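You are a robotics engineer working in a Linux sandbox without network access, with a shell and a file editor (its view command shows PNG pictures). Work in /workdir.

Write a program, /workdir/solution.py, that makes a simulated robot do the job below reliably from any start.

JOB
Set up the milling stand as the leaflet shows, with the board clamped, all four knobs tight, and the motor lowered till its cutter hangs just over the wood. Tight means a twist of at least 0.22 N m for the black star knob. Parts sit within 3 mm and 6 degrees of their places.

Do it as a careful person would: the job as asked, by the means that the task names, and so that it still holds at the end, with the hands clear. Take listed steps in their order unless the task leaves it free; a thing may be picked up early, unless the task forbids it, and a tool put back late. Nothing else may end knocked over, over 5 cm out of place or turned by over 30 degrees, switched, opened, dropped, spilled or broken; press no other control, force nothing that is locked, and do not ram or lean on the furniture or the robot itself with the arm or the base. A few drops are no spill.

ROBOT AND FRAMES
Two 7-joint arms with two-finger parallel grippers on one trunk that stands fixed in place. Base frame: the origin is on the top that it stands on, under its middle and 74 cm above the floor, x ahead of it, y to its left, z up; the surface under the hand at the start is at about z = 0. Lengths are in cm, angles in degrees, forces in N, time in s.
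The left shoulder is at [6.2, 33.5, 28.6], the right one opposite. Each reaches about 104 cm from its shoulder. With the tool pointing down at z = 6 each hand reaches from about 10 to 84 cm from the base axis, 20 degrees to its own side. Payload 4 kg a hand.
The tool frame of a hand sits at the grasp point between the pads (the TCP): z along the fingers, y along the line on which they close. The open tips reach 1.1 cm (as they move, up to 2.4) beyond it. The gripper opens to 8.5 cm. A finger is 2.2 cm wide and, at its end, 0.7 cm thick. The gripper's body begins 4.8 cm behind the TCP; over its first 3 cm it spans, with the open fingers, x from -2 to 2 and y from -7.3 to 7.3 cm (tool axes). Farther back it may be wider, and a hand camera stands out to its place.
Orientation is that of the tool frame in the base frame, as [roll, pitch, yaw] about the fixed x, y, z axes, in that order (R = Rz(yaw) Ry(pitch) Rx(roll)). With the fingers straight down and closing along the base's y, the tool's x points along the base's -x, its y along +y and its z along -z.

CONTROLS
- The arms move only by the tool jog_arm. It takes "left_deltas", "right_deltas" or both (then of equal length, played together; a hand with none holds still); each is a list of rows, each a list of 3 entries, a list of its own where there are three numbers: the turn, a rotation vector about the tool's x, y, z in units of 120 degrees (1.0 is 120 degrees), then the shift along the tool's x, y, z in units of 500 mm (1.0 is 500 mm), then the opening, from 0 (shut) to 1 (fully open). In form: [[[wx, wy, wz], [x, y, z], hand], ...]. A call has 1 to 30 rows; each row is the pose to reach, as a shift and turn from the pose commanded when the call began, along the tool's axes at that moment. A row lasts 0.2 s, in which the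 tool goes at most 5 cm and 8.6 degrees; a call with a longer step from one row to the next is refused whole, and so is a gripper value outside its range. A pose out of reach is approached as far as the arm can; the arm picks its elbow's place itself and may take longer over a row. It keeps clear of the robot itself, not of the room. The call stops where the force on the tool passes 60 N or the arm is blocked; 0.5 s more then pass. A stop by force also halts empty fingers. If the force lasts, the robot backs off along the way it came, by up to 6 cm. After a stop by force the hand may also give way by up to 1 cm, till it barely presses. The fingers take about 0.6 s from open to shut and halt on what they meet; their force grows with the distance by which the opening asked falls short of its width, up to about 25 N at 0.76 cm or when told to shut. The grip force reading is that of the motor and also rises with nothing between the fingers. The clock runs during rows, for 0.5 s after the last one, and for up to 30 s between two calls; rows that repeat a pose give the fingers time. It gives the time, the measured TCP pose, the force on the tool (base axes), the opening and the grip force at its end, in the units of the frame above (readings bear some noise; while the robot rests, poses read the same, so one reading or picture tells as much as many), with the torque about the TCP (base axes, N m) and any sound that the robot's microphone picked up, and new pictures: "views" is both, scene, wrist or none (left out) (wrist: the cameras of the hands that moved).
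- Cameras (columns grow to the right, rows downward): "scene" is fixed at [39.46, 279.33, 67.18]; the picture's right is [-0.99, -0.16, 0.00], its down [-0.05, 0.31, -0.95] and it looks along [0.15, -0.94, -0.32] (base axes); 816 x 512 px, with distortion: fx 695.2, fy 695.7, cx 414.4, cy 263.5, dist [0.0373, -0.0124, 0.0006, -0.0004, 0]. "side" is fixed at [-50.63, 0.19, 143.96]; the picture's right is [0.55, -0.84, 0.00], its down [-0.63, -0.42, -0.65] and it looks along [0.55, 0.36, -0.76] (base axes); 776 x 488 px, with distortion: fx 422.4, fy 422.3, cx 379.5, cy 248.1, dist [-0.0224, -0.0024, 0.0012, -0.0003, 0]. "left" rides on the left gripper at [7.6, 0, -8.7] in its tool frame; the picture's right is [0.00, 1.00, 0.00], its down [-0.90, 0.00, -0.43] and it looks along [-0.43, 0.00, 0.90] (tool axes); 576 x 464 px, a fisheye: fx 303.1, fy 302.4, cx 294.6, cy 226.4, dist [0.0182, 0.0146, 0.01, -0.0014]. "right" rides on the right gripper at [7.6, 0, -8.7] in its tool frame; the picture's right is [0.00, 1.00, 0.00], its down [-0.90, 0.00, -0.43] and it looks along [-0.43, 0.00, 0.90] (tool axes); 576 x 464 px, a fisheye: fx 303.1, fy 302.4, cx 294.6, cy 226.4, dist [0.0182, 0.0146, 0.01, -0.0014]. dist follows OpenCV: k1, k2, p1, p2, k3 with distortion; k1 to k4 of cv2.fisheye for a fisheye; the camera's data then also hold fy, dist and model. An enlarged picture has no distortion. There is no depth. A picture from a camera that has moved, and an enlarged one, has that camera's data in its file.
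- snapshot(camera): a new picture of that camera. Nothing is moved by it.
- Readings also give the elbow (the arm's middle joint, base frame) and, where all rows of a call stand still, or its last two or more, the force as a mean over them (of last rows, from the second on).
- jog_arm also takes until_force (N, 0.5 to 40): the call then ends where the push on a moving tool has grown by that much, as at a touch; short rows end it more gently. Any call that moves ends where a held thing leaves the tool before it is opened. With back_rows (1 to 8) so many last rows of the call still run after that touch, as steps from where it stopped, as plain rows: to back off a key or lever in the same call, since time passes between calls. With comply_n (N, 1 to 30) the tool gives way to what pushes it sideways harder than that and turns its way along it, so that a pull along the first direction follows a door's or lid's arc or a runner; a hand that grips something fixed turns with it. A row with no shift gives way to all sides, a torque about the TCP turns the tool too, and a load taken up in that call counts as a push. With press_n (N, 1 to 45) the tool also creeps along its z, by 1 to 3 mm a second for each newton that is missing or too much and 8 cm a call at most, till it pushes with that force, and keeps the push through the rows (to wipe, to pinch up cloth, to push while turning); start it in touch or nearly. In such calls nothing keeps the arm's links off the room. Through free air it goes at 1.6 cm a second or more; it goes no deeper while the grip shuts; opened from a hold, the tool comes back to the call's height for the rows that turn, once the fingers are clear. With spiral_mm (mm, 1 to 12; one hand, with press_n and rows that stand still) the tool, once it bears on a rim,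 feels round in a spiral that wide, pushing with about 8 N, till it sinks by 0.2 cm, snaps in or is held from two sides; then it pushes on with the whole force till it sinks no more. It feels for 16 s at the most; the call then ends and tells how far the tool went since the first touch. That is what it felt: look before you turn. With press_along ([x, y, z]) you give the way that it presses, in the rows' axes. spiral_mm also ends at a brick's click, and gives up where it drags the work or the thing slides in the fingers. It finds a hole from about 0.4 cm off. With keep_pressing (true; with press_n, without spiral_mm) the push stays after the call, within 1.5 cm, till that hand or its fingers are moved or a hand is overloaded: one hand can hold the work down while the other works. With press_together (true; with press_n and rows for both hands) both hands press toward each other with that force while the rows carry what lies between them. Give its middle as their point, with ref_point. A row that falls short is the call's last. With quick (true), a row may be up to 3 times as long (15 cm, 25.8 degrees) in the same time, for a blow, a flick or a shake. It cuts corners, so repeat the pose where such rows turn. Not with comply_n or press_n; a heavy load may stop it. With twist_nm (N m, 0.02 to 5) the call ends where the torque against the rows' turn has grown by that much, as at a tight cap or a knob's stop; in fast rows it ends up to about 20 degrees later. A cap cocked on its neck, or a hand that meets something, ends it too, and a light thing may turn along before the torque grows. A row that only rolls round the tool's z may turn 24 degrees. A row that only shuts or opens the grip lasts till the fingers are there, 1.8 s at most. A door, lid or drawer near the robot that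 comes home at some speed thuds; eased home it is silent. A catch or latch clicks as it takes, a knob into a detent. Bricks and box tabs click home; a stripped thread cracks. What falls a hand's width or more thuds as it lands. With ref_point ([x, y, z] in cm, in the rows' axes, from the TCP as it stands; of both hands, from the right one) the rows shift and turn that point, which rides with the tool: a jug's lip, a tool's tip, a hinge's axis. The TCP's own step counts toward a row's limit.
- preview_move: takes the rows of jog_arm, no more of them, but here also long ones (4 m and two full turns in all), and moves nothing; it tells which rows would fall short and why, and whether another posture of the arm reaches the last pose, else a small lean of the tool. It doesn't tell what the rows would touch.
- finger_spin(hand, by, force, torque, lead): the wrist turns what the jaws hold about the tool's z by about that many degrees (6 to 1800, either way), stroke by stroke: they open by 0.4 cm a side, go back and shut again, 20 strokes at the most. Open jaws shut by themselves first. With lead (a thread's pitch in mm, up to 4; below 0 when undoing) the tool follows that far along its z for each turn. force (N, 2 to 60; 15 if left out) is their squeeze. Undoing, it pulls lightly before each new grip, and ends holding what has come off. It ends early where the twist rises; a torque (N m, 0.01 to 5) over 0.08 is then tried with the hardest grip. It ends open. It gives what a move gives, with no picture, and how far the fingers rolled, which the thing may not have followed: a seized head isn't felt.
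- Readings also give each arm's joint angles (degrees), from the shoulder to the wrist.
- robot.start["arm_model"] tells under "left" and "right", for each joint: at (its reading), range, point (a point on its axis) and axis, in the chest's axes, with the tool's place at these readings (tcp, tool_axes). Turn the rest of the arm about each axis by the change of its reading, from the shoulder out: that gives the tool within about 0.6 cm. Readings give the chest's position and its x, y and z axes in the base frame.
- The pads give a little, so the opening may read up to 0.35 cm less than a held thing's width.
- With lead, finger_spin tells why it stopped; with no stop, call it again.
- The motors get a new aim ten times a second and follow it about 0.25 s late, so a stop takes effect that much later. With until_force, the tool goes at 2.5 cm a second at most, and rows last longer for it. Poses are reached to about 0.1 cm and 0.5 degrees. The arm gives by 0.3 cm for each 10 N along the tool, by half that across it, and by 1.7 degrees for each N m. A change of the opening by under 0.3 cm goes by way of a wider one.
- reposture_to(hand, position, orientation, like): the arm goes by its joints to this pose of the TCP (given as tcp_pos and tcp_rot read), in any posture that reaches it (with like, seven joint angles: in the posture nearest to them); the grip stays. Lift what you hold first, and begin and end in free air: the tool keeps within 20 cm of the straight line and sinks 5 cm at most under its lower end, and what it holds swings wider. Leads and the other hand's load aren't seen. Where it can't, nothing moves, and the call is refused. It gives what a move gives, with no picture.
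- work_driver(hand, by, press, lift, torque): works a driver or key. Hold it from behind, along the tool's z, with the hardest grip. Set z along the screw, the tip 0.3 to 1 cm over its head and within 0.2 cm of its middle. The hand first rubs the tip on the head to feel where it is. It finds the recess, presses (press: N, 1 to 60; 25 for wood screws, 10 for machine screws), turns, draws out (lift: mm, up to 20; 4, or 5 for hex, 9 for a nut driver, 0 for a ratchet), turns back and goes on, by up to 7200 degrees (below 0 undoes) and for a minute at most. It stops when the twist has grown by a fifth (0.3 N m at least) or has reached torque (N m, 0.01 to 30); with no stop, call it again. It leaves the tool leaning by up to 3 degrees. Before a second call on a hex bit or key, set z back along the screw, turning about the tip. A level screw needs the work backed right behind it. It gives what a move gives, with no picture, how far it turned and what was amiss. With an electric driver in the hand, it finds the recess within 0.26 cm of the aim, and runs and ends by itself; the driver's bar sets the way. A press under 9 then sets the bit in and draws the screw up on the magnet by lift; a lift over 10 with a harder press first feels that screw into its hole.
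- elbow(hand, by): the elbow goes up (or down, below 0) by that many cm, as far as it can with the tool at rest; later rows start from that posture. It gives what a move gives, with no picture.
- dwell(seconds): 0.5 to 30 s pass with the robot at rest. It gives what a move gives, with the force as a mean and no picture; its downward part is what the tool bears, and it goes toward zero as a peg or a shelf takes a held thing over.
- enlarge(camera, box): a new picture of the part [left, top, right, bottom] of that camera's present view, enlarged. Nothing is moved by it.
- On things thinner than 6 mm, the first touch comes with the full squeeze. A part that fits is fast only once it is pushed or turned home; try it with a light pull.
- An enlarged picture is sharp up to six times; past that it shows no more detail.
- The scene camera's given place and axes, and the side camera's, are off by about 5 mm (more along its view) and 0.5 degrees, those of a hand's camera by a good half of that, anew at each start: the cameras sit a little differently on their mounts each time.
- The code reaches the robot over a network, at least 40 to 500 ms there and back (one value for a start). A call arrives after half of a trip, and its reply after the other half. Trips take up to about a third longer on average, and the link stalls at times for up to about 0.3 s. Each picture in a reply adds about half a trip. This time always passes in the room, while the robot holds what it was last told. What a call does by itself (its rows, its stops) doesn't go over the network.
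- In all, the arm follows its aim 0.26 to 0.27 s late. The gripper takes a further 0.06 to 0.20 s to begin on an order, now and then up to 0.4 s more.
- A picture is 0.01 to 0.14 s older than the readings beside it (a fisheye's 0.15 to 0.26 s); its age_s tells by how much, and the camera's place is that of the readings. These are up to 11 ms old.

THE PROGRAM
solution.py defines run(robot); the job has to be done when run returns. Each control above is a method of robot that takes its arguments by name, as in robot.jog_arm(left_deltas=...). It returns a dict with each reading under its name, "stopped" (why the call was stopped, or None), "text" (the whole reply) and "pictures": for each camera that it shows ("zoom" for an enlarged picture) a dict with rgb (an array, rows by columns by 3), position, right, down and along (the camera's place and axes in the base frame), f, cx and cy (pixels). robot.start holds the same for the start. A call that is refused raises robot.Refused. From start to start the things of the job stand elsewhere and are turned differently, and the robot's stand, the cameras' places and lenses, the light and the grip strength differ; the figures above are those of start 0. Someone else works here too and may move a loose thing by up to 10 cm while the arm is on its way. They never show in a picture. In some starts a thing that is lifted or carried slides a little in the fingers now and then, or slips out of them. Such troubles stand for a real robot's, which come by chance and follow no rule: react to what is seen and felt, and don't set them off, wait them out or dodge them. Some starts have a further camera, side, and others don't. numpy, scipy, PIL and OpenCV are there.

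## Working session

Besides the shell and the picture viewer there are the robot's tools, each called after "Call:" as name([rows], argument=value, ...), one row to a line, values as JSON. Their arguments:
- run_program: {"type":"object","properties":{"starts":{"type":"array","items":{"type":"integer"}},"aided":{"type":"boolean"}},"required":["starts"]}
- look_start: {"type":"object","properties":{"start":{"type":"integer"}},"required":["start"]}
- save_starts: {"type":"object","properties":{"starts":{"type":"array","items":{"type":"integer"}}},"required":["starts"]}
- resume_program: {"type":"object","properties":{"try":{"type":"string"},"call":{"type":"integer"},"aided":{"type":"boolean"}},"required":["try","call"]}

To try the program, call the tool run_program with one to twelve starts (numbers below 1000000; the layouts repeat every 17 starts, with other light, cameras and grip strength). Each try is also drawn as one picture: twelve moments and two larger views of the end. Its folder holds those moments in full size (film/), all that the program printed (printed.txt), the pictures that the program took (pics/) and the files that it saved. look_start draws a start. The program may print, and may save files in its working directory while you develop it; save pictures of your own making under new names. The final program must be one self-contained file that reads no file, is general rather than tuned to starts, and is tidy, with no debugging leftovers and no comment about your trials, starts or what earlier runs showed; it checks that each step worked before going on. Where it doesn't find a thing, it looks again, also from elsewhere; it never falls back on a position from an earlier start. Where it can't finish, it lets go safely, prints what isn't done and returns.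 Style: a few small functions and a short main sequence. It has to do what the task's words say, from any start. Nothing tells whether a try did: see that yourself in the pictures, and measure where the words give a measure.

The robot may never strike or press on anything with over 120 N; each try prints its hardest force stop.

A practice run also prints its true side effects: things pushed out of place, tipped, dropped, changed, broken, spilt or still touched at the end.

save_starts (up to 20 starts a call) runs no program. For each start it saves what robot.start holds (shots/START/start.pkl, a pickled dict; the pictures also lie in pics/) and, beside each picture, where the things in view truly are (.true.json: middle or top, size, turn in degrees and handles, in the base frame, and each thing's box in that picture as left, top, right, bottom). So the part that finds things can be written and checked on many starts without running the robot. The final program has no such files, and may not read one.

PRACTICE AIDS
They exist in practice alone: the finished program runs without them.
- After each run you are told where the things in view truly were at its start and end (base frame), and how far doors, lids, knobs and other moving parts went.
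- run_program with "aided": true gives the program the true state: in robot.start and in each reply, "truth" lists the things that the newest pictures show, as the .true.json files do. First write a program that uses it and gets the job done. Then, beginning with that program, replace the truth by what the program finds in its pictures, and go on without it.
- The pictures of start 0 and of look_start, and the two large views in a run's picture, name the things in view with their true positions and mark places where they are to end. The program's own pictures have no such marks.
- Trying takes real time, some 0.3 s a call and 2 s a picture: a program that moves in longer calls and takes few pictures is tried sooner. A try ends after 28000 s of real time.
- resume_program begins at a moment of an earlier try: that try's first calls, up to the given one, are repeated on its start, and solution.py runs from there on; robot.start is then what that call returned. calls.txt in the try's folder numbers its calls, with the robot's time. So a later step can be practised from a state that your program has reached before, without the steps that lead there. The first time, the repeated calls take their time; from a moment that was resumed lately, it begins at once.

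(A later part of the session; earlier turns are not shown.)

```bash
cd /workdir/dev; cat src/1_geometry.py src/2_parts.py
```

```text
"""Sets up the milling stand in the leaflet's order, with both arms and their hand cameras.

Lengths are in cm and angles in degrees. A pose is a 4x4 matrix, a solid a cloud of the corners of a convex body.
"""
from collections import namedtuple
from contextlib import suppress
from functools import lru_cache

import cv2
import numpy as np
from numpy.linalg import inv, norm
from scipy import ndimage
from scipy.sparse.csgraph import dijkstra
from scipy.spatial import ConvexHull
from scipy.spatial.transform import Rotation

X, Y, Z = np.eye(3)


class Mishap(Exception):
    """A move did not turn out as planned."""


# ---------------------------------------------------------------- geometry

def pose(shift=(0, 0, 0), turn=(0, 0, 0)):
    """A pose, or a stack of them, from a shift and a rotation vector."""
    shift, turn = np.broadcast_arrays(np.asarray(shift, float), np.asarray(turn, float))
    T = np.zeros(shift.shape[:-1] + (4, 4))
    T[..., :3, :3] = Rotation.from_rotvec(np.radians(turn).reshape(-1, 3)).as_matrix().reshape(T[..., :3, :3].shape)
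    T[..., :3, 3], T[..., 3, 3] = shift, 1
    return T


def shift_and_turn(T):
    return T[..., :3, 3], Rotation.from_matrix(T[..., :3, :3]).as_rotvec(degrees=True)


def lengths(way):
    """How far each of a row of poses is from the first, with two degrees counted as one cm."""
    shifts, turns = shift_and_turn(inv(way[:-1]) @ way[1:])
    return np.r_[0, np.maximum(norm(shifts, axis=1), norm(turns, axis=1) / 2).cumsum()]


def turned(axis, angles):
    return pose(turn=np.multiply.outer(angles, axis))


def raised(T, height):
    return pose(np.multiply.outer(height, Z)) @ T


def product(*stacks):
    """Every way to chain one pose from each stack."""
    result = np.eye(4)
    for stack in stacks:
        result = result.reshape(-1, 1, 4, 4) @ np.reshape(stack, (-1, 4, 4))
    return result.reshape(-1, 4, 4)


def apply(T, points):
    return points @ T[..., :3, :3].swapaxes(-1, -2) + T[..., None, :3, 3]


def lean(T):
    """The angle between a pose's z axis and straight up."""
    return np.degrees(np.arccos(np.clip(T[..., 2, 2], -1, 1)))


def ring(radius, z, x=0, y=0, corners=24):
    a = np.linspace(0, 2 * np.pi, corners, endpoint=False)
    return np.stack([x + radius * np.cos(a), y + radius * np.sin(a), z + 0 * a], 1)


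def lathe(*profile, x=0, y=0):
    return np.vstack([ring(radius, z, x, y) for radius, z in profile])


def rod(radius, low, high, x=0, y=0):
    return lathe((radius, low), (radius, high), x=x, y=y)


def slab(half_outline, low, high):
    """A flat solid that is mirrored in y."""
    return np.array([(x, side * y, z) for x, y in half_outline for side in (1, -1) for z in (low, high)], float)


def box(length, width, low, high, x=0):
    return slab([(x - length / 2, width / 2), (x + length / 2, width / 2)], low, high)


def dots(solids, step):
    """Points that fill the solids, about a step apart."""
    result = list(solids)
    for solid in solids:
        t = np.linspace(0, 1, int(np.ptp(solid, axis=0).max() / step) + 2)[:, None, None, None]
        points = (solid[:, None] * t + solid * (1 - t)).reshape(-1, 3)
        result.append(points[np.unique(np.round(points / step) @ (1, 1e3, 1e6), return_index=True)[1]])
    return np.vstack(result)


def gap(solid, points):
    """How far each point lies outside a solid."""
    faces = np.unique(ConvexHull(solid).equations.round(4), axis=0)
    return (points @ faces[:, :3].T + faces[:, 3]).max(-1)


# ---------------------------------------------------------------- the gripper

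DOWN = turned(X, 180)
PALM = np.vstack([box(1.8, 4, -5.6, -4.8), box(4.2, 4.6, -8.5, -5.6), box(4.2, 8.6, -10, -8.5)])
WRIST = [slab([(3, 1), (7.2, 1.6), (9.9, 1.6)], -11.8, -8.1), box(2.4, 3.2, -12.3, -8.2, x=-4.4),
         box(4.5, 9, -17.5, -13.5, x=5.8), lathe((3.8, -9.8), (4.7, -18), (4.7, -36))[::2]]


def fingertip(opening):
    """How far the tips reach beyond the TCP."""
    return np.sqrt(5.715 ** 2 - (opening / 2 - .6) ** 2) - 3.286


def jaws(opening):
    """The solids of both fingers, their links and the palm, in the tool frame."""
    y, z = opening / 2, fingertip(opening)
    finger = [(y, z), (y + .7, z), (y + 1.3, z - .6), (y + 1.3, z - 3.8), (y, z - 3.8)]
    link = [(y + .3, z - 3.7), (y + 1.3, z - 3.5), (y + 3.1, z - 4.5), (7, -7.6), (7, -10), (.6, -10), (.6, -7.5)]
    return [np.array([(x, side * a, b) for a, b in outline for x in (-half, half)])
            for outline, half in ((finger, 1.1), (link, 2)) for side in (1, -1)] + [PALM]


@lru_cache
def gripper(opening):
    """Points that fill the whole hand, in the tool frame."""
    solids = jaws(opening)
    return np.vstack([dots(solids[:2], .7), dots(solids[2:], 1.6), dots(WRIST, 2.6)])


# ---------------------------------------------------------------- the parts

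Grip = namedtuple('Grip', 'tool width cost')
# Two opposite faces, a width apart along the y of a frame. They span +-half in x and low to high in z.
# The spots are places (x, z) to grip them.
Faces = namedtuple('Faces', 'width half low high spots frame', defaults=[np.eye(4)])


def ends(radius, low, high):
    return Faces(high - low, radius, -radius, radius, [(0, 0), (.6, 0)], pose((low + high) / 2 * Z, 90 * X))


class Kind:
    """A sort of thing: what it looks like, how it can lie, how it can be held and how it goes in.

    marks: outlines of holes and labels.  every: the turn about z after which it looks the same,
    or 0 if it faces the robot.
    flips: it is the same upside down.  rests: leans in which it can lie.  stands: leans in which to put it down.
    faces: where to grip it, the best first.
    lead: how far above its seat it begins to engage.  If it stands in a hole, its origin is at the rim.
    """

    def __init__(self, name, colours, solids, marks=(), every=360, flips=False, rests=(), stands=(), lead=0, faces=()):
        self.name, self.colours, self.solids, self.marks = name, colours.split(), solids, list(marks)
        self.every, self.lead, self.faces = every, lead, faces
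        corners = np.vstack(solids)
        self.middle, self.size = (corners.min(0) + corners.max(0)) / 2, np.ptp(corners, axis=0).max()
        over = [np.eye(4)] + [pose(2 * self.middle[2] * Z) @ DOWN] * flips
        self.likes = product(turned(Z, np.arange(0, 360, every or 360)), over)
        self.rests, self.stands = ([raised(T, -apply(T, corners)[:, 2].min()) for T in turned(X, np.array(leans))]
                                   for leans in (rests, stands))
        self.rests.insert(0, np.eye(4))

    @lru_cache
    def points(self):
        return dots(self.solids, 1)

    @lru_cache
    def grips(self):
        """All firm grips in which nothing but the pads touches the part, as tool poses in the part's frame."""
        found = []
        for number, (width, half, low, high, spots, frame) in enumerate(self.faces):
            face = np.stack(np.meshgrid(np.linspace(-half, half, 60), 0, np.linspace(low, high, 25)), -1).reshape(-1, 3)
            tools = product(pose([(x, 0, z) for x, z in spots]), turned(Y, np.arange(0, 360, 15)), DOWN,
                            turned(Z, np.array([0, 180])), raised(np.eye(4), np.array([-.4, -.15, 0, .3, .7, 1.2, 2])))
            on_pad = (abs(apply(inv(tools), face) + 1.85 * Z) < (1.1, 1, 1.85)).all(-1)
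            areas = on_pad.mean(1) * 2 * half * (high - low)
            tools = frame @ tools @ pose(-fingertip(width) * Z)
            body = apply(inv(tools), self.points())
            room = np.min([gap(solid, body).min(1) for solid in jaws(width)[2:] + WRIST], 0)
            off_middle = norm(np.cross(self.middle - tools[:, :3, 3], tools[:, :3, 2]), axis=1)
            costs = 2 / np.clip(areas, .1, 2.5) + off_middle / 3 + 3 * number
            found += [Grip(tools[i], width, costs[i]) for i in np.flatnonzero((areas > .55) & (room > .4))]
        return found


STAR = np.linspace(0, 2 * np.pi, 48, endpoint=False)
KNOB_HEAD = np.vstack([ring(scale * (1.865 + .145 * np.cos(6 * STAR)), z, corners=48)
                       for scale, z in ((1, 1.39), (1, 2.17), (.91, 2.45))])
PEG_HOLES = [(x, y) for y in (-5, 5) for x in (3.7, -3.7)]
HEEL_HOLES = [(0, -15.8), (0, 15.8)]
STUDS = [(0, -12.2), (0, 12.2)]
COLUMNS = [(-9.19, 7.71), (9.19, -7.71)]
ALONG_BOARD = [(x, .7) for x in np.arange(-7.5, 8, 2.5)]
LABEL = np.array([(-8.85, -1.22, 2), (-3, -1.22, 2), (-3, 1.22, 2), (-8.85, 1.22, 2)])

PLATE = Kind('base plate', 'grey',
             [box(22, 38, 0, 2)] + [rod(.4, 2, 8.1, *at) for at in STUDS]
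             + [rod(radius, 2, top, *at) for at in COLUMNS for radius, top in ((.8, 11.2), (.4, 12.7))],
             marks=[ring(.71, 2, *at) for at in PEG_HOLES + HEEL_HOLES], every=180)
BOLTS = [(x, y) for x in (-9.5, 9.5) for y in (-17.5, 17.5)]
FITTINGS = Kind('columns, studs and bolts', 'black grey', PLATE.solids[1:] + [rod(.7, 2, 2.4, *at) for at in BOLTS])
LEAFLET = Kind('leaflet', 'grey', [np.array([(x, y, z) for x, z in ((0, 0), (13.1, 28.1), (18.5, 0)) for y in (-21, 21)])],
               every=0)
RACK = Kind('rack', 'pale', [box(13.6, 8.6, 0, 2.4)], every=180)
BLOCK = Kind('motor block', 'pale', [box(8, 8, 0, 6.8)], every=90)
PEG = Kind('stop peg', 'orange dark',
           [lathe((.9, 0), (.9, 2.36), (.68, 2.7)), lathe((.6, 0), (.6, -1.2), (.45, -1.4))],
           every=15, rests=(90, 180, 0), stands=(90,), lead=1.4,
           faces=[Faces(1.8, .35, 0, 2.4, [(0, 1.2), (0, 1.9)]), ends(.5, -1.4, 2.7)])
POST = Kind('heel post', 'black grey pale',
            [rod(1, 0, 3.8), lathe((.4, 3.8), (.4, 4.6), (.2, 4.8)), lathe((.6, 0), (.6, -1.2), (.45, -1.4))],
            every=15, rests=(90, 0), stands=(90,), lead=1.4,
            faces=[Faces(2, .35, 0, 3.8, [(0, 1.9), (0, 2.9)]), ends(.5, -1.4, 4.8)])
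PALE = Kind('packing board', 'pale', [box(22, 5.5, 0, 1.8)], every=180, flips=True, rests=(90,), stands=(0,), lead=2.7,
            faces=[Faces(5.5, 10, 0, 1.8, ALONG_BOARD)])
DARK = Kind('hardwood board', 'dark', [slab([(2.75, 10.3), (-2.75, 11)], 0, 2)[:, [1, 0, 2]]], marks=[LABEL],
            rests=(90, 180), stands=(0,), lead=.9, faces=[Faces(5.5, 10, 0, 2, ALONG_BOARD)])
STRAP = Kind('strap clamp', 'blue', [slab([(-3, .8), (-1.65, 1.3), (4.75, 1.3), (5, 1.05)], 0, 1.2)],
             flips=True, rests=(90,), stands=(0,), lead=2.3,
             faces=[Faces(2.6, 4, 0, 1.2, [(1.2, .6)]), Faces(2.6, 4, 0, 1.2, [(-1, .6), (3.4, .6)]),
                    Faces(8, .8, 0, 1.2, [(0, .6)], pose(X, 90 * Z))])
KNOB = Kind('star knob', 'black grey', [KNOB_HEAD, rod(.95, 0, 1.39)], marks=[ring(.72, 0)[::-1]],
            every=60, rests=(58, 90, 180), stands=(0, 75), lead=.4,
            faces=[Faces(3.45, 1.1, 1.39, 2.2, [(0, 1.8), (0, 1.35)]),
                   Faces(4, .8, 1.39, 2.2, [(0, 1.8), (0, 1.35)], turned(Z, 90))])
SLEEVE = Kind('depth sleeve', 'red dark', [rod(1.4, 0, 7.8)], every=15, flips=True, rests=(90,), stands=(0, 90),
              lead=10.7, faces=[Faces(2.8, .35, 0, 7.8, [(0, 4.5), (0, 6.3)]), ends(1.2, 0, 7.8)])
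BRIDGE = Kind('motor bridge', 'grey', [slab([(-13.8, 1.3), (-13.4, 1.7), (13.4, 1.7), (13.8, 1.3)], 0, 1.6),
                                       slab([(-4.83, 1.7), (-2.88, 2.9), (2.88, 2.9), (4.83, 1.7)], 0, 1.6)],
              every=180, flips=True, rests=(90,), stands=(0,), lead=2.9,
              faces=[Faces(5.8, 2.8, 0, 1.6, [(0, .6)])])
MOTOR = Kind('milling motor', 'grey black red dark orange',
             [lathe((2.5, 0), (2.6, 9.7), (2.3, 10.05), (.3, 10.3)), lathe((2.1, 0), (2.1, -1.5), (1.5, -2.2)),
              rod(.85, -3.5, -2.2), rod(.3, -5.2, -3.5)],
             every=15, rests=(90, 180), stands=(90,), lead=5.2, faces=[Faces(5.2, .35, 0, 10, [(0, 4), (0, 6), (0, 8)])])
TABLE = Kind('table', 'table', [box(76, 123, -1, 0)])
ARM_BASE = Kind('arm base', 'grey black', [rod(4.8, 0, 70)])
SHELF = Kind('shelf', '', [box(18, 190, 0, 90)])
UNSEEN = Kind('what is not yet seen', '', [box(30, 190, 0, 31, x=62), box(80, 190, 0, 17, x=40)])
TRUNK = Kind('trunk', 'grey black', [rod(4.9, 0, 6), box(16, 7, 0, 12, x=-2), rod(4, 0, 60, x=-3)])


def seats(kind, places, z, headings=(0, 0, 0, 0)):
    return [(kind, pose((x, y, z), heading * Z)) for (x, y), heading in zip(places, headings)]


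# The leaflet's steps, with the seats in the plate's frame. A knob's seat is where its thread takes hold.
STEPS = (seats(PEG, PEG_HOLES, 2) + seats(PALE, [(0, 0)], 2, [-90]) + seats(DARK, [(0, 0)], 3.8, [-90])
         + seats(POST, HEEL_HOLES, 2) + seats(STRAP, STUDS, 5.8, [-90, 90]) + seats(KNOB, STUDS, 7.75)
         + seats(SLEEVE, COLUMNS, 2) + seats(BRIDGE, [(0, 0)], 9.8, [-40]) + seats(KNOB, COLUMNS, 12.18)
         + seats(MOTOR, [(0, 0)], 11.4))


class Thing:
    """One thing on the bench. Its pose is None while it is lost or in a hand."""

    def __init__(self, kind, T=None, fixed=False):
        self.kind, self.pose, self.fixed = kind, T, fixed

    def middle(self):
        return apply(self.pose, self.kind.middle[None])[0]

    def solids(self):
        return [apply(self.pose, solid) for solid in self.kind.solids]


CELL, CORNER, CELLS = .2, np.array([-20, -100]), (550, 1000)


def cells(points):
    return tuple(np.clip((points[..., i] - CORNER[i]) / CELL + .5, 0, CELLS[i] - 1).astype(int) for i in (0, 1))


@lru_cache(1000)
def footprint(corners):
    """The cells under a solid, given as bytes, and its height over them."""
    solid = np.frombuffer(corners).reshape(-1, 3)
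    area = tuple(slice(index.min(), index.max() + 1) for index in cells(solid))
    faces = np.unique(ConvexHull(solid).equations.round(4), axis=0) + (0, 0, 1e-5, 0)
    z = -((np.dstack(np.mgrid[area]) * CELL + CORNER) @ faces[:, :2].T + faces[:, 3]) / faces[:, 2]
    top, bottom = z[..., faces[:, 2] > 0].min(-1), z[..., faces[:, 2] < 0].max(-1)
    return area, top * (top > bottom)


class Relief:
    """The height of the given things over each cell of the bench."""

    def __init__(self, things):
        self.map = np.zeros(CELLS, np.float32)
        for area, top in (footprint(solid.tobytes()) for thing in things for solid in thing.solids()):
            self.map[area] = np.maximum(self.map[area], top)
        self.grown = {0: self.map}

    def under(self, points, margin=0):
        """The greatest height within a margin of each point."""
        if margin not in self.grown:
            side = 2 * round(margin / CELL) + 1
            self.grown[margin] = cv2.dilate(self.map, cv2.getStructuringElement(cv2.MORPH_ELLIPSE, (side, side)))
        return self.grown[margin][cells(points)]

    def clearance(self, points, margin):
        return (points[..., 2] - self.under(points, margin)).min(-1)
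```

```bash
cd /workdir/dev; cat src/3_vision.py src/4_hand.py
```

```text
# ---------------------------------------------------------------- vision

# Colours as log(red / green), log(blue / green) in white light. Black is told from grey by its brightness.
COLOURS = dict(table=(-.15, -.135), grey=(0, 0), paper=(.04, -.11), pale=(.18, -.33), dark=(.25, -.15),
               orange=(.65, -.75), red=(1.1, -.17), blue=(-.22, .3))
Match = namedtuple('Match', 'score shown crisp pose')


def chroma(rgb):
    logs = np.log(rgb + 4.)
    return logs[..., ::2] - logs[..., 1:2]


def light_tint(rgb):
    """The colour cast of a camera, from the green of the table."""
    colours = chroma(cv2.GaussianBlur(rgb, (0, 0), 2))
    return np.median(colours[(colours.sum(-1) < -.17) & (colours[..., 0] < -.04)], 0) - COLOURS['table']


def camera_pose(picture):
    axes = np.stack([picture[axis] for axis in ('right', 'down', 'along')], 1)
    return pose(picture['position'], Rotation.from_matrix(axes).as_rotvec(degrees=True))


def sample(image, pixels):
    return cv2.remap(image, pixels.astype(np.float32), None, cv2.INTER_LINEAR, borderValue=[np.nan] * 4)


class View:
    """An enlarged picture from a hand's camera, with its pixels sorted by colour."""

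    def __init__(self, hand, picture):
        self.hand, self.jaws = hand, [apply(hand.at, solid) for solid in jaws(hand.opening)]
        self.focal, self.centre = picture['f'], np.array([picture['cx'], picture['cy']]) - .5
        self.nominal = camera_pose(picture)
        self.rgb = cv2.GaussianBlur(picture['rgb'].astype(np.float32), (0, 0), .8)
        nearest = norm((chroma(self.rgb) - hand.tint)[..., None, :] - list(COLOURS.values()), axis=-1).argmin(-1)
        self.colours = {name: nearest == number for number, name in enumerate(COLOURS)}
        light, table = self.rgb.max(2), self.colours['table']
        dim = .7 * (np.median(light[table]) if table.mean() > .1 else 95)
        self.colours['grey'] |= self.colours['paper']
        black = self.colours['grey'] & (light < dim) | (light < .38 * dim)
        self.colours = {name: where & ~black for name, where in self.colours.items()} | dict(black=black)

    def camera(self):
        return self.nominal @ self.hand.mount

    def project(self, points):
        """The pixels of points that are given in the camera's frame."""
        return np.clip(self.centre + self.focal * points[..., :2] / np.maximum(points[..., 2:], .3), -1e5, 1e5)

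    def pixels(self, points):
        return self.project(apply(inv(self.camera()), points))

    def cover(self, solids, margin):
        """The pixels that the solids cover when they are swollen by a margin."""
        mask = np.zeros(self.rgb.shape[:2], np.uint8)
        for solid in (apply(inv(self.camera()), solid) for solid in solids):
            front, behind = solid[solid[:, 2] > 1], solid[solid[:, 2] <= 1, None]
            cuts = behind + (front - behind) * (1 - behind[..., 2:]) / (front - behind)[..., 2:]
            if len(front):
                hull = cv2.convexHull(self.project(np.vstack([front, *cuts])).astype(np.int32))
                cv2.fillConvexPoly(mask, hull, 1)
                cv2.polylines(mask, [hull], True, 1, int(2 + 2 * margin * self.focal / norm(solid.mean(0))))
        return mask > 0

    def evidence(self, kind, known, spot=np.inf):
        """The picture with a fourth layer: 1 for the kind's colour, 0 where a known thing explains that, else -1.

        A hole at the given spot counts as filled.
        """
        def cover_of(things, margin=.3):
            return self.cover([solid for thing in things for solid in thing.solids()], margin)

        image = np.dstack([self.rgb, self.colours['black'] - np.float32(1)])
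        marks = [apply(thing.pose, mark) for thing in known for mark in thing.kind.marks]
        marks = self.cover([mark for mark in marks if norm(mark.mean(0) - spot) > 1], .3)
        table, plate, boards = (cover_of(thing for thing in known if thing.kind in kinds)
                                for kinds in ([TABLE], [PLATE], [PALE, DARK, STRAP]))
        for colour in kind.colours:
            taken = marks | cover_of(thing for thing in known if colour in thing.kind.colours[:2] and thing.kind is not PLATE)
            if colour == 'grey':
                taken |= plate & ~ndimage.binary_erosion(boards, iterations=10)
            image[self.colours[colour], 3] = (table & ~taken)[self.colours[colour]]
        image[self.cover(self.jaws, .12)] = np.nan
        return image


def outline(view, kind, T):
    """Points on a kind's silhouette and marks, their outward normals in the picture, and which are on marks."""
    flats = [view.project(apply(T, solid)) for solid in kind.solids]
    loops = [solid[cv2.convexHull(flat.astype(np.float32), returnPoints=False)[:, 0]]
             for solid, flat in zip(kind.solids, flats)]
    loops += [mark for mark in kind.marks if (T[:3, 2] @ T[:3, 3] < 0) == (mark[0, 2] > 0)]
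    sides = []
    for loop in loops:
        loop = np.vstack([loop, loop[:1]])
        flat = view.project(apply(T, loop))
        lengths = norm(np.diff(flat, axis=0), axis=1) + 1e-9
        normals = np.diff(flat, axis=0)[:, ::-1] * (1, -1) / lengths[:, None]
        sides.append((loop, lengths, normals, (flat[1:] * normals).sum(1)))
    step, rows = max(sum(side[1].sum() for side in sides) / 130, 1.5), []
    for number, (loop, lengths, normals, _) in enumerate(sides):
        at = np.interp(np.arange(step / 2, lengths.sum(), step), np.r_[0, lengths.cumsum()], np.arange(len(loop)))
        i, part = at.astype(int), (at % 1)[:, None]
        points = loop[i] * (1 - part) + loop[i + 1] * part
        flat, is_mark = view.project(apply(T, points)), np.full(len(i), number >= len(flats))
        free = [(flat @ side[2].T - side[3]).max(1) > 1 for n, side in enumerate(sides[:len(flats)]) if n != number]
        rows.append(np.c_[points, normals[i], is_mark][is_mark | np.all(free, 0)])
    rows = np.vstack(rows)
    return rows[:, :3], rows[:, 3:5], rows[:, 5] > 0


def edges(view, image, kind, T, reach, relief):
    """Looks across the outline for the kind's edge, as far as reach.

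    Returns a row (point, normal, pixel of the edge, pixels to a unit of error) for each edge that is found,
    and for each visible point how well the colours beside it agree, how well they could, and how crisp it is.
    """
    camera = view.camera()
    points, normals, is_mark = outline(view, kind, inv(camera) @ T)
    seen, places = apply(inv(camera) @ T, points), apply(T, points)
    if len(points) == 0 or seen[:, 2].min() < 1:
        return np.zeros((0, 8)), np.zeros((0, 3))
    pixels, step = view.project(seen), np.maximum(reach * view.focal / seen[:, 2:] / 9, .7)
    strip = sample(image, pixels[:, None] + (np.arange(-13, 14) * step)[..., None] * normals[:, None])
    rays = (camera[:3, 3] - places) / norm(seen, axis=1, keepdims=True)
    sight = places[:, None] + np.arange(.3, 12, .7)[:, None] * rays[:, None]
    visible = np.isfinite(strip[:, 13, 3]) & (relief.clearance(sight, 0) > -.3)
    contrast = np.nan_to_num(norm(strip[:, 2:, :3] - strip[:, :-2, :3], axis=2))
    means = ndimage.uniform_filter1d(np.nan_to_num(strip[..., 3]), 3, axis=1)
    inner, outer, offsets = means[:, 1:20], means[:, 7:26], np.arange(-9, 10)
    response = np.sqrt(contrast[:, 3:22]) * (inner - outer + .5 * (inner > -.5)) * np.exp(-offsets ** 2 / 120)
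    best, rows = response.argmax(1), np.arange(len(points))
    before, peak, after = (contrast[rows, best + shift] for shift in (2, 3, 4))
    offset = offsets[best] + np.clip((after - before) / np.maximum(4 * peak - 2 * before - 2 * after, 1e-3), -1, 1)
    found = np.c_[points, normals, pixels + offset[:, None] * step * normals, step]
    inside, outside = (abs(np.nan_to_num(strip[:, side, 3])).mean(1) for side in (slice(9, 12), slice(15, 18)))
    agreement, telling = (inner - outer)[:, 9] / 2, (inside + outside) / 2
    weight, crisp = np.maximum(inside, outer[:, 9]), contrast[:, 10:15].max(1) / (strip[:, 13, :3].mean(1) + 8)
    votes = np.c_[weight * np.where(is_mark, 3 * agreement - telling, agreement), weight * telling,
                  np.clip(10 * crisp - .6, 0, 1)]
    return found[visible & (response.max(1) > 1.8)], votes[visible]


def fit(kind, images, relief, place, spread, reaches):
    """The numbers, of about the given spread, for which place(numbers, view) lays the outline on the edges."""
    x, spread = np.zeros(len(spread)), np.array(spread, float)
    for reach in reaches:
        found = {view: edges(view, image, kind, place(x * spread, view), reach, relief)[0]
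                 for view, image in images.items()}

        def misfit(numbers):
            errors = [(view.pixels(apply(place(numbers * spread, view), rows[:, :3])) - rows[:, 5:7])
                      * rows[:, 3:5] / rows[:, 7:] for view, rows in found.items()]
            return np.vstack([np.zeros((0, 2)), *errors]).sum(1)

        errors, change = misfit(x), np.zeros(len(x))
        slopes = np.stack([(misfit(x + nudge) - errors) * 100 if free else 0 * errors
                           for nudge, free in zip(np.eye(len(x)) / 100, spread)], 1)
        for width in (8, 4, 2, 1):
            weighted = slopes.T / (1 + ((errors + slopes @ change) / width) ** 2) / 6
            change = -np.linalg.solve(weighted @ slopes + np.eye(len(x)), weighted @ errors + x)
        x = x + change
    return x * spread


def nudged(kind, T, steps):
    """A thing's pose after a shift and a turn about its middle."""
    pivot = pose(apply(T, kind.middle[None])[..., 0, :])
    return pivot @ pose(steps[..., :3], steps[..., 3:]) @ inv(pivot) @ T


def align(kind, T, images, relief, spread, reaches, proof=1):
    """Shifts and turns a pose onto the edges.

    The score is about 1 for a perfect match; proof scales how much of the outline has to agree for that.
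    Shown is 1 or more if enough of the outline is in sight to tell whether the thing is there.
    """
    T_fit = nudged(kind, T, fit(kind, images, relief, lambda x, _: nudged(kind, T, x), spread, reaches))
    votes = np.vstack([edges(view, image, kind, T_fit, max(.5, kind.size / 22), relief)[1]
                       for view, image in images.items()])
    agreeing, telling, crisp, needed = *votes.sum(0), min(40, 8 * kind.size)
    score = agreeing / max(telling, len(votes) / 4, proof * needed)
    return Match(score, len(votes) / needed, crisp / max(len(votes), 1), T_fit)


def hunches(kind, rest, images, relief):
    """The spots where the pictures show most of a kind's colour, as (strength, x and y)."""
    floor = np.dstack(np.mgrid[-5:70:.6, -90:90:.6])
    floor = np.dstack([floor, relief.under(floor)])
    top = min(apply(rest, kind.solids[0])[:, 2].max(), 10)
    votes = np.array([sample(image, view.pixels(floor + height * Z))[..., 3]
                      for view, image in images.items() for height in (top, top / 2)])
    weights = np.isfinite(votes) / np.repeat([norm(floor - view.camera()[:3, 3], axis=2) / 30 for view in images], 2, 0) ** 4
    votes = np.clip(np.nansum(votes * weights, 0) / (weights.sum(0) + .1), 0, 1)
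    scale = min(np.median(np.ptp(apply(rest, kind.solids[0]), axis=0)[:2]) / 1.8, 13)
    blobs = -ndimage.gaussian_laplace(votes, scale) * scale ** 2
    peaks = (blobs == ndimage.maximum_filter(blobs, 5)) & (blobs > .04)
    return list(zip(blobs[peaks], floor[peaks, :2]))


def best_views(images, point, count):
    """Those of the images that show a point largest."""
    def scale(view):
        shown = np.isfinite(sample(images[view], view.pixels(point + ring(1.5, 0, corners=6))[None])).mean()
        return shown ** 2 * view.focal / norm(view.nominal[:3, 3] - point)

    return {view: images[view] for view in sorted(images, key=scale, reverse=True)[:count]}


def confirm(kind, T, images, relief):
    """How well the images show a thing at T, give or take a little. A part has to be crisp, too."""
    images = best_views(images, apply(T, kind.middle[None])[0], 3)
    match = align(kind, T, images, relief, (1, 1, 0, 0, 0, 8), (1.2, .8, .5, .3, .2), proof=.5)
    return match._replace(score=match.score + 2 * (match.crisp - .88)) if kind.faces else match


def guesses(kind, starts, images, spread):
    """The few poses round the starts, each pointing another way, that best cover the kind's colour in all pictures."""
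    random, poses, axis = np.random.default_rng(0), np.array(starts), 2 if 0 < kind.every < 90 else 0
    points = random.choice(kind.points(), 50) * .95 + kind.middle * .05
    for scale, count in ((1, 12), (.4, 10), (.15, 6), (.06, 3)):
        steps = random.normal(size=(1500, 6)) * spread * scale
        poses = np.vstack([poses, nudged(kind, np.resize(poses, (1500, 4, 4)), steps)])
        cover = [sample(image[..., 3], view.pixels(apply(poses, points))) for view, image in images.items()]
        poses, kept = poses[np.argsort(-np.nansum(cover, (0, 2)))], []
        while len(poses) and len(kept) < count:
            kept.append(poses[0])
            poses = poses[poses[:, :3, axis] @ poses[0, :3, axis] < .9]
        poses = np.array(kept)
    return poses


def matches(kind, T, images, relief, tumbled):
    """Fits of a thing that rests about as at T. On uneven ground one that has tumbled may lean from that."""
    images = best_views(images, apply(T, kind.middle[None])[0], 3 + int(kind.size / 6))
    reaches, wide = np.geomspace(max(kind.size / 8, 1), .3, 5), kind.size / 3
    level = guesses(kind, [T], images, (wide, wide, 0, 0, 0, 120 * (kind.every > 0)))
    for guess in level:
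        yield align(kind, guess, images, relief, (wide, wide, 0, 0, 0, 20), reaches)
    for guess in [level[0], *guesses(kind, [T, *level], images, (wide / 2,) * 3 + (25,) * 3)] if tumbled else ():
        match = align(kind, guess, images, relief, (wide, wide, 2, 20, 20, 20), reaches)
        uneven = np.ptp(relief.under(apply(match.pose, kind.points()), .4)) > .3
        yield match._replace(score=match.score - (.07 if uneven else .25))


def merit(kind, match, relief):
    """The score of a match for a part: it has to be crisp, well in sight and not sunk into something."""
    points = apply(match.pose, kind.points())
    sunk = np.mean(points[:, 2] < relief.under(points) - .4) > .45
    return 0 if sunk else match.score * match.crisp ** 3 * min(1, match.shown / 4) ** .5


def search(kind, views, known, hints=()):
    """The best match for a thing of a kind that is none of the known things.

    It is upright, unless there are hints of poses near which it may have fallen.
    """
    relief, images = Relief(known), {view: view.evidence(kind, known) for view in views}
    rests, found = kind.rests if hints else kind.rests[:1], [Match(0, 0, 0, None)]
    rows = sorted((row for rest in rests for row in hunches(kind, rest, images, relief)), key=lambda row: -row[0])
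    spots = [spot for i, (_, spot) in enumerate(rows) if all(norm(spot - other) > 1 for _, other in rows[:i])][:5]
    groups = [[pose(np.r_[spot - apply(rest, kind.middle[None])[0, :2], relief.under(spot)]) @ rest for rest in rests]
              for spot in spots]
    for group in groups + [hints]:
        found += [match._replace(score=merit(kind, match, relief)) if kind.faces else match
                  for T in group for match in matches(kind, T, images, relief, bool(hints))]
        if max(match.score for match in found) > .75:
            break
    return max(found, key=lambda match: match.score)


# ---------------------------------------------------------------- the arms

UPPER_ARM, FOREARM, HAND_LENGTH, REACH = 42.08, 31.43, 31, 71.85
JOINT_LOW, JOINT_HIGH = np.array([(-150, -115, -1, 24, -90, -110, -162), (150, 115, 1, 143, 90, 110, 162)])
OPEN, SLACK, HOVER, HEADROOM = 8.5, .9, 8, 1.5
PARKED = np.array([75, 0, 0, 95, 0, 85, 0])


class Hand:
    """One arm with its gripper and camera.

    at: where the tool is.  aim: where it was last told to be.
    part: what it holds.  origin: where that was taken.  hold: its pose in the tool frame.
    """

    def __init__(self, robot, name, side):
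        self.robot, self.name, self.side = robot, name, side
        self.shoulder, self.signs = np.array([6, 33 * side, 28.6]), np.array([-side, 1, side, 1, side, 1, side])
        self.part = self.hold = self.origin = None
        self.width, self.asked, self.parked = 0, OPEN, False
        self.read(robot.start)
        self.aim, self.lens = self.at, robot.start['pictures'][name]
        self.tint, self.mount, self.offset = light_tint(self.lens['rgb']), np.eye(4), np.eye(4)

    def joints(self, T):
        """The joint angles, elbow up, that put the tool at T."""
        x, y, z = np.moveaxis(T[..., :3, 3] - HAND_LENGTH * T[..., :3, 2] - self.shoulder, -1, 0)
        elbow = np.arccos(np.clip((x * x + y * y + z * z - UPPER_ARM ** 2 - FOREARM ** 2) / (2 * UPPER_ARM * FOREARM), -1, 1))
        lift = np.arctan2(np.hypot(x, y), z) - np.arctan2(FOREARM * np.sin(elbow), UPPER_ARM + FOREARM * np.cos(elbow))
        swing, lift, elbow = np.degrees([np.arctan2(y, x), lift, elbow])
        R = turned(Y, -lift - elbow) @ turned(Z, -swing) @ T @ turned(Z, 180)
        twist = np.degrees(np.arctan(R[..., 1, 2] / (R[..., 0, 2] + 1e-9)))
        R = turned(Z, -twist) @ R
        bend, roll = np.degrees([np.arctan2(R[..., 0, 2], R[..., 2, 2]), np.arctan2(R[..., 1, 0], R[..., 1, 1])])
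        return np.stack([swing, lift, 0 * lift, elbow, twist, bend, roll], -1)

    def tool_at(self, joints):
        T = pose(self.shoulder)
        for axis, length, angle in zip((Z, Y, Z, Y, Z, Y, Z), (0, UPPER_ARM, 0, FOREARM, 0, HAND_LENGTH, 0), joints.T):
            T = T @ turned(axis, angle) @ pose(length * Z)
        return T @ turned(Z, 180)

    def strain(self, T):
        """How awkward a tool pose is for this arm; infinite if it cannot take it."""
        q, wrist = self.joints(T), T[..., :2, 3] - HAND_LENGTH * T[..., :2, 2]
        to_other_arm = norm([T[..., :2, 3], wrist] - self.shoulder[:2] * (1, -1), axis=-1).min(0)
        cost = (q[..., 4] / 70) ** 2 + (q[..., 6] / 160) ** 2 + ((q[..., 3] - 90) / 55) ** 4 + 12 * (to_other_arm < 17)
        return np.where(((q > JOINT_LOW) & (q < JOINT_HIGH)).all(-1) & (to_other_arm > 13), cost, np.inf)

    def within_reach(self, T):
        """T, drawn in toward the shoulder if it is too far."""
        wrist = T[..., :3, 3] - HAND_LENGTH * T[..., :3, 2] - self.shoulder
        share = np.sqrt(np.maximum(REACH ** 2 - wrist[..., 2:] ** 2, 1)) / norm(wrist[..., :2], axis=-1, keepdims=True)
        return pose(wrist * (1, 1, 0) * np.minimum(share - 1, 0)) @ T

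    def clearance(self, way, relief):
        """How far the hand and its load are above the things near them, at each pose."""
        load = [apply(self.hold, self.part.kind.points())] if self.part else []
        return relief.clearance(apply(way, np.vstack([gripper(round(self.opening)), *load])), 1.2)

    def read(self, reply):
        turn = Rotation.from_euler('xyz', reply[self.name + '_tcp_rot'], degrees=True).as_rotvec(degrees=True)
        self.at, self.opening = pose(reply[self.name + '_tcp_pos'], turn), reply[self.name + '_opening']
        self.posture = self.signs * reply[self.name + '_joint angles']
        if self.part and self.opening < self.width - .7:
            name, self.part, self.aim = self.part.kind.name, None, self.at
            raise Mishap(f'the {name} slipped out of the fingers')

    def jog(self, shifts, turns, **options):
        rows = [[list(turn / 120), list(shift / 50), self.asked / OPEN] for shift, turn in zip(shifts, turns)]
        reply = self.robot.jog_arm(**{self.name + '_deltas': rows}, views='none', **options)
        self.read(reply)
        return bool(reply['stopped'])

    def move(self, T=None, opening=None, rest=0, **options):
        """Goes in a straight line; tells whether something stopped the tool on its way."""
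        T, self.asked = self.aim if T is None else T, self.asked if opening is None else min(opening, OPEN)
        shift, turn = shift_and_turn(inv(self.aim) @ T)
        count = int(max(norm(shift) / 3, norm(turn) / 6)) + 1
        parts = np.minimum(np.arange(1, count + rest + 1) / count, 1)[:, None]
        stopped = self.jog(parts * shift, parts * turn, **options)
        if stopped and 'until_force' in options:
            part = np.clip((inv(self.aim) @ self.at)[:3, 3] @ shift / (shift @ shift), 0, 1)
            self.aim = self.aim @ pose(shift * part, turn * part)
        else:
            stopped |= norm((T - self.at)[:3, 3]) > 1
            self.aim = self.at if stopped or 'press_n' in options else T
        return stopped

    def go(self, T):
        if not np.allclose(T, self.aim) and self.move(T):
            raise Mishap('the arm was stopped')

    def swing(self, T, relief):
        """Rises just enough to clear everything, and goes by the joints to a pose over T. Tells whether it could."""
        for height in np.arange(min(self.aim[2, 3], T[2, 3]), 45):
            start, end = (self.within_reach(raised(P, max(height - P[2, 3], 0))) for P in (self.aim, T))
            postures = np.linspace(self.posture + self.joints(start) - self.joints(self.at), self.joints(end), 49)
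            if self.clearance(self.tool_at(postures), relief).min() > HEADROOM and abs(postures[:, 5]).max() < 115:
                break
        else:
            return False
        self.go(start)
        try:
            reply = self.robot.reposture_to(
                hand=self.name, position=list(end[:3, 3]), like=list(postures[-1] * self.signs),
                orientation=list(Rotation.from_matrix(end[:3, :3]).as_euler('xyz', degrees=True)))
        except self.robot.Refused:
            return False
        self.read(reply)
        self.aim = self.at if reply['stopped'] else end
        if reply['stopped']:
            raise Mishap('the arm was stopped')
        return True

    def low_way(self, T, relief):
        """Poses that lead to one over T, as low as the things allow, between the joints' arc and the straight line."""
        arc, ways = self.tool_at(np.linspace(self.joints(self.aim), self.joints(T), 200)), []
        for share in (0, .5, 1, -.5, 1.5):
            way = pose((np.linspace(self.aim, T, 200) - arc)[:, :3, 3] * (share, share, 1)) @ arc
            lift, along = np.maximum(HEADROOM - self.clearance(way, relief), 0), lengths(way)
            way = self.within_reach(raised(way, (lift - abs(along - along[:, None])).max(1)))
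            if self.clearance(way, relief).min() > HEADROOM / 2:
                effort = abs(np.diff(self.joints(way), axis=0)).sum() / 60 + np.isinf(self.strain(way)).sum()
                ways.append((way[:, 2, 3].mean() + effort, way))
        if not ways:
            raise Mishap('there is no free way')
        return min(ways, key=lambda row: row[0])[1]

    def glide(self, way):
        """Goes straight to the first of a row of poses, and on through the others."""
        self.go(way[0])
        rows = way[np.r_[np.unique(lengths(way) // 2.5, return_index=True)[1][1:], -1]]
        for some in np.array_split(rows, len(rows) // 20 + 1):
            stopped = self.jog(*shift_and_turn(inv(self.aim) @ some)) or norm((some[-1] - self.at)[:3, 3]) > 1
            self.aim = self.at if stopped else some[-1]
            if stopped:
                raise Mishap('the arm was stopped')

    def travel(self, T, relief):
        """Goes to T over all that is in the way. A load is carried low."""
        self.parked = False
        if self.part or not self.swing(T, relief):
            self.glide(self.low_way(T, relief))
        self.go(T)

    def park(self, relief):
        if not self.parked:
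            self.travel(self.tool_at(PARKED * (self.side, 1, 1, 1, 1, 1, 1)), relief)
            self.parked = True

    def let_go(self):
        """Eases the fingers, rises clear and opens fully."""
        self.part = None
        self.move(opening=self.opening + SLACK, rest=3)
        self.move(self.within_reach(raised(self.aim, HOVER)))
        self.move(opening=OPEN, rest=2)

    def look(self, zoom=1):
        middle = np.array(self.lens['rgb'].shape[1::-1]) // 2
        half = int(middle.min() / zoom)
        reply = self.robot.enlarge(camera=self.name, box=np.r_[middle - half, middle + half].tolist())
        return View(self, reply['pictures']['zoom'])
```

```bash
cd /workdir/dev; cat src/5_bench.py src/6_plan.py
```

```text
# ---------------------------------------------------------------- knowing the bench

# Where to look from: a spot in the plate's frame and the turn of the wrist.
LOOKOUTS = [((x, side * y, 0), side * heading) for side in (1, -1)
            for x, y, heading in ((12, 36, 0), (-8, 36, 0), (6, 38, 140))]
MORE_LOOKOUTS = [((x, side * y, 0), side * heading) for side in (1, -1)
                 for x, y, heading in ((0, 10, 0), (-14, 18, 90), (-12, 44, -90), (20, 46, -90), (-22, 8, -90))]


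class Bench:
    """The two hands and all that is known of the things in front of them."""

    def __init__(self, robot):
        self.hands, self.troubles = [Hand(robot, 'left', 1), Hand(robot, 'right', -1)], (Mishap, robot.Refused)
        self.table, self.plate = Thing(TABLE, pose(30 * X), True), Thing(PLATE, None, True)
        self.unseen, self.last_spot, self.seat, self.tried = Thing(UNSEEN, np.eye(4), True), None, None, []
        self.things = [self.table, self.plate, self.unseen, Thing(TRUNK, np.eye(4), True), Thing(SHELF, pose(80 * X), True)]
        self.things += [Thing(ARM_BASE, pose(hand.shoulder * (1, 1, 0)), True) for hand in self.hands]
        self.things += [Thing(kind) for kind in (LEAFLET, PALE, DARK, RACK, BLOCK, BRIDGE, MOTOR)]
        self.things += [Thing(kind) for kind in [STRAP, SLEEVE] * 2 + [PEG, KNOB] * 4 + [POST] * 2]

    def known(self, but=None):
        return [thing for thing in self.things if thing.pose is not None and thing is not but]

    def visible(self, but=None):
        return [thing for thing in self.known(but) if thing.kind.colours]

    def loose(self):
        return [thing for thing in self.known() if not thing.fixed]

    def missing(self):
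        return [thing for thing in self.things if thing.pose is None]

    def bring(self, hand, T):
        """Takes a hand to T, with the other one out of its way."""
        relief = Relief(self.known())
        self.hands[hand is self.hands[0]].park(relief)
        hand.travel(T, relief)

    def view_of(self, spot, heading, height=27, hands=None, back=-3, zoom=1):
        """Looks down at a spot, with the wrist turned by about heading and the tool set back from it."""
        relief, hands = Relief(self.known()), hands or self.hands
        aside = np.vstack([np.zeros(3), ring(5, 0, corners=8), ring(10, 0, corners=8), ring(16, 5, corners=8), 8 * Z])
        tools = product(pose(np.r_[spot[:2], height] + aside), turned(Z, np.arange(0, 360, 20)), pose(back * X), DOWN)
        costs = np.where(relief.clearance(apply(tools, gripper(OPEN)), 1.2) > 2.5, np.repeat(norm(aside, axis=1), 18), np.inf)
        costs = np.array([costs / 2 + hand.strain(tools) + ((hand.joints(tools)[:, 6] - heading) / 25) ** 2
                          + 2 * hand.parked for hand in hands])
        if np.isinf(costs.min()):
            raise Mishap('a place cannot be seen')
        which, best = np.unravel_index(costs.argmin(), costs.shape)
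        self.bring(hands[which], tools[best])
        return hands[which].look(zoom)

    def views_of(self, lookouts, **how):
        """The views from those of the lookouts that a hand can get to."""
        views = []
        for lookout in lookouts:
            with suppress(*self.troubles):
                views.append(self.view_of(*lookout, **how))
        return views

    def lookouts(self, rows):
        return [(apply(self.plate.pose, np.array([spot]))[0], heading) for spot, heading in rows]


def find_plate(bench, views):
    for y in (5, 25, -20, None):
        match = search(PLATE, views, bench.visible())
        if match.score > .6:
            bench.plate.pose = bench.table.pose = match.pose @ turned(Z, 180 * (match.pose[0, 0] < 0))
            bench.things.append(Thing(FITTINGS, bench.plate.pose, True))
            return
        if y is not None:
            views += bench.views_of([((30, y), 0, 30)])
    raise Mishap('the base plate is not to be seen')


def calibrate(bench, hand):
    """Finds how a hand's camera sits on its mount, and where this hand sees the plate."""
    views = bench.views_of([(bench.plate.middle(), *how) for how in ((-85, 29), (0, 20), (85, 24))], hands=[hand])
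    images = {view: view.evidence(PLATE, [bench.table]) for view in views}

    def plate(x):
        return bench.plate.pose @ pose((x[0], x[1], 0), x[2] * Z)

    def as_seen(x, view):
        return view.nominal @ inv(pose(x[3:6], x[6:])) @ inv(view.nominal) @ plate(x)

    x = fit(PLATE, images, Relief([]), as_seen, (3, 3, 5, 1, 1, 1, 1.5, 1.5, 1.5), np.geomspace(2.5, .3, 8))
    hand.mount, hand.offset = pose(x[3:6], x[6:]), plate(x) @ inv(bench.plate.pose)
    return views


def check(bench, thing, views):
    known = bench.visible(thing)
    images = {view: view.evidence(thing.kind, known, thing.pose[:3, 3]) for view in views}
    return confirm(thing.kind, thing.pose, images, Relief(known))


def review(bench, things, views, target=None):
    """Updates the places of the things that the views show, and forgets what is gone. The target has to be seen."""
    for thing in things:
        match = check(bench, thing, views)
        if match.score > .45 and (match.shown >= 1 or thing is target):
            thing.pose = match.pose
        elif match.score < .3 and match.shown >= 1 or thing is target:
            thing.pose = None


def locate(bench, kind, views):
    """The pose of an upright thing, or None."""
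    match = search(kind, views, bench.visible())
    return match.pose if match.score > .35 else None


def relocate(bench, kind, views):
    """The pose of a thing that may have tumbled, once it has been looked at closely from three sides; or None."""
    hints, spots = [bench.seat, pose(np.r_[bench.last_spot[:2], Relief(bench.known()).under(bench.last_spot)])], []
    while (match := search(kind, views, bench.visible(), hints)).score > .3 and len(spots) < 3:
        spot = Thing(kind, match.pose).middle()
        if any(norm(spot - other) < 1 + kind.size / 4 for other in spots):
            return match.pose if match.score > .45 else None
        spots.append(spot)
        views += bench.views_of([(spot, heading, spot[2] + 7 + kind.size / 2) for heading in (110, 0, -110)],
                                back=4, zoom=np.clip(12 / kind.size, 1, 2))
    return None


def take_stock(bench, views, lookouts, tumbled):
    """Looks from one lookout after another until the places of all things are known."""
    for lookout in lookouts + [None]:
        review(bench, bench.loose(), views)
        for thing in bench.missing():
            thing.pose = (relocate if tumbled and thing.kind.faces else locate)(bench, thing.kind, views)
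        if not bench.missing():
            return
        views += bench.views_of([lookout] if lookout else [])
    raise Mishap(f'the {bench.missing()[0].kind.name} is not to be seen')


def survey(bench):
    views = [hand.look() for hand in bench.hands]
    find_plate(bench, views)
    for hand, lookouts in zip(bench.hands[::-1], (LOOKOUTS[3:], LOOKOUTS[:3])):
        views += calibrate(bench, hand) + bench.views_of(bench.lookouts(lookouts))
    take_stock(bench, views, bench.lookouts(MORE_LOOKOUTS), False)
    bench.things.remove(bench.unseen)


def find_again(bench):
    """Looks for what is missing, first round the spot where it was lost."""
    spot = bench.last_spot
    lookouts = sorted(bench.lookouts(LOOKOUTS + MORE_LOOKOUTS), key=lambda lookout: norm(lookout[0] - spot))
    views = bench.views_of([(spot, heading, 22) for heading in (-60, 60)])
    take_stock(bench, views or [hand.look() for hand in bench.hands], lookouts, True)


# ---------------------------------------------------------------- planning

Move = namedtuple('Move', 'cost thing hand grip like target to_seat')


def options(bench, thing, T):
    """What it costs each hand to hold a thing at T in each grip, and which of its likes that takes."""
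    kind, others = thing.kind, bench.known(thing)
    ground, relief = Relief(others), Relief(others + [Thing(kind, T)])
    grips, widths, grip_costs = map(np.array, zip(*kind.grips()))
    tools = product(T, kind.likes, grips)
    tilt, costs = 180 - lean(tools), np.full((2, len(tools)), np.inf)
    live = (tilt < 66) & (tools[:, 2, 3] > 1)
    for hand, row in zip(bench.hands, costs):
        row[live] = (hand.strain(tools[live]) + hand.strain(raised(tools[live], max(HOVER, kind.lead + 2))) / 2
                     + sum(6 * (norm(tools[live] - tool, axis=(1, 2)) < 1.3) for who, tool in bench.tried if who is hand))
    costs += (tilt / 20) ** 2 + np.resize(grip_costs, len(tools))
    for width in set(widths):
        tips = (fingertip(width) - fingertip(width + SLACK)) * Z
        shut, eased, wide = (dots(jaws(width + slack)[:2], .7) + tips * (slack > 0) for slack in (0, SLACK, SLACK + 1.2))
        for points, around, margin, height, penalty in (
                (shut, ground, .2, .1, np.inf), (eased, relief, .2, .1, np.inf),
                (gripper(width + SLACK) + tips, relief, .2, .1, np.inf), (gripper(OPEN), relief, .8, 1 - HOVER, np.inf),
                (wide, relief, .2, .2, 2), (wide, relief, .6, .2, 1)):
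            live = np.flatnonzero(np.isfinite(costs).any(0) & (np.resize(widths, len(tools)) == width))
            costs[:, live[around.clearance(apply(tools[live], points), margin) < height]] += penalty
    costs = costs.reshape(2, len(kind.likes), len(grips))
    return costs.min(1), costs.argmin(1)


def resting_places(bench, thing, stands):
    """Poses on free spots of the table where a thing can be put down for a new grip."""
    kind, relief, places = thing.kind, Relief(bench.known(thing)), []
    spots = apply(bench.table.pose, np.mgrid[-16:25:2, -52:53:2, :1].reshape(3, -1).T)
    room = ndimage.distance_transform_edt(relief.map < .1)[cells(spots)] * CELL
    merit = np.minimum(room - kind.size / 2, 7) - abs(spots[:, 1]) / 20
    for _ in range(6):
        spot = spots[merit.argmax()]
        merit[norm(spots - spot, axis=1) < 12] = -np.inf
        places += [pose(spot, heading * Z) @ stand for stand in stands
                   for heading in range(0, 360 if lean(stand) else kind.every, 60)]
    return [T for T in places if relief.under(apply(T, kind.points()), 1.2).max() < .1]


def route(bench, thing, seat, places):
    """The first move of the cheapest way to the seat by way of the places."""
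    places, grips = [thing.pose, seat] + places, thing.kind.grips()
    costs, likes = map(np.array, zip(*(options(bench, thing, T) for T in places)))
    if thing.kind is KNOB:
        costs[1, :, np.array([lean(grip.tool) < 179 for grip in grips])] = np.inf
    moves = costs[:, None] + costs
    totals = moves[0] + dijkstra(moves.min((2, 3)), indices=1)[:, None, None]
    totals[0] = np.inf
    to, hand, grip = np.unravel_index(totals.argmin(), totals.shape)
    like, like_there = thing.kind.likes[likes[[0, to], hand, grip]]
    return Move(totals.min(), thing, bench.hands[hand], grips[grip], like, places[to] @ like_there, to == 1)


def plan(bench, things, seat):
    """The next move toward filling a seat: straight there or to a place for a new grip. None if no grip will do."""
    kind = things[0].kind
    bridge = next(thing for thing in bench.things if thing.kind is BRIDGE)
    stands = kind.stands + [rest for rest in KNOB.rests[1:] if kind is KNOB and abs(lean(rest) - lean(things[0].pose)) < 16]
    for count in range(len(stands) + 1):
        moves = [route(bench, thing, seat, resting_places(bench, thing, stands[:count])) for thing in things]
        move = min(moves, key=lambda move: move.cost + min(norm(move.thing.middle() - bridge.middle()), 10))
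        if move.cost < (16 if count < len(kind.stands) else np.inf):
            break
    return move if move.cost < np.inf else None


def plan_drag(bench, thing):
    """A hand, a pose with its shut fingertips on top of a thing, and a shift that takes the thing toward the open."""
    ground, points = Relief(bench.known(thing)), apply(thing.pose, thing.kind.points())
    room = ndimage.distance_transform_edt(ground.map < points[:, 2].min() + .5) * CELL
    shifts = np.vstack([ring(3, 0, corners=12), ring(1.6, 0, corners=8)])
    gains = np.array([np.percentile(room[cells(points + shift / 2)], 10)
                      + np.isfinite(options(bench, thing, pose(shift / 2) @ thing.pose)[0]).any() for shift in shifts])
    gains += np.random.default_rng(len(bench.tried)).normal(size=len(shifts)) * min(len(bench.tried) / 8, 1)
    top = np.r_[thing.middle()[:2], Relief([thing]).under(thing.middle(), .6)]
    tools = product(pose(top), turned(Z, np.arange(0, 360, 30)), pose([0 * X, .6 * X, -.6 * X]),
                    turned(Y, np.arange(-40, 41, 20)), DOWN, pose(-fingertip(0) * Z))
    aside = norm(apply(tools, fingertip(0) * Z[None])[:, 0] - top, axis=1)
    clear = [ground.clearance(apply(tools, gripper(0)) + shift, .3) > .2 for shift in [0 * Z, *shifts]]
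    costs = np.array([hand.strain(tools) + hand.strain(raised(tools, HOVER)) for hand in bench.hands])
    costs += (180 - lean(tools)) / 5 + 10 * aside
    costs = costs[:, None] - 30 * gains[:, None] + np.where(clear[0] & clear[1:], 0, np.inf)
    if np.isinf(costs.min()):
        raise Mishap(f'no hand can get at the {thing.kind.name}')
    hand, shift, tool = np.unravel_index(costs.argmin(), costs.shape)
    return bench.hands[hand], tools[tool], shifts[shift]
```

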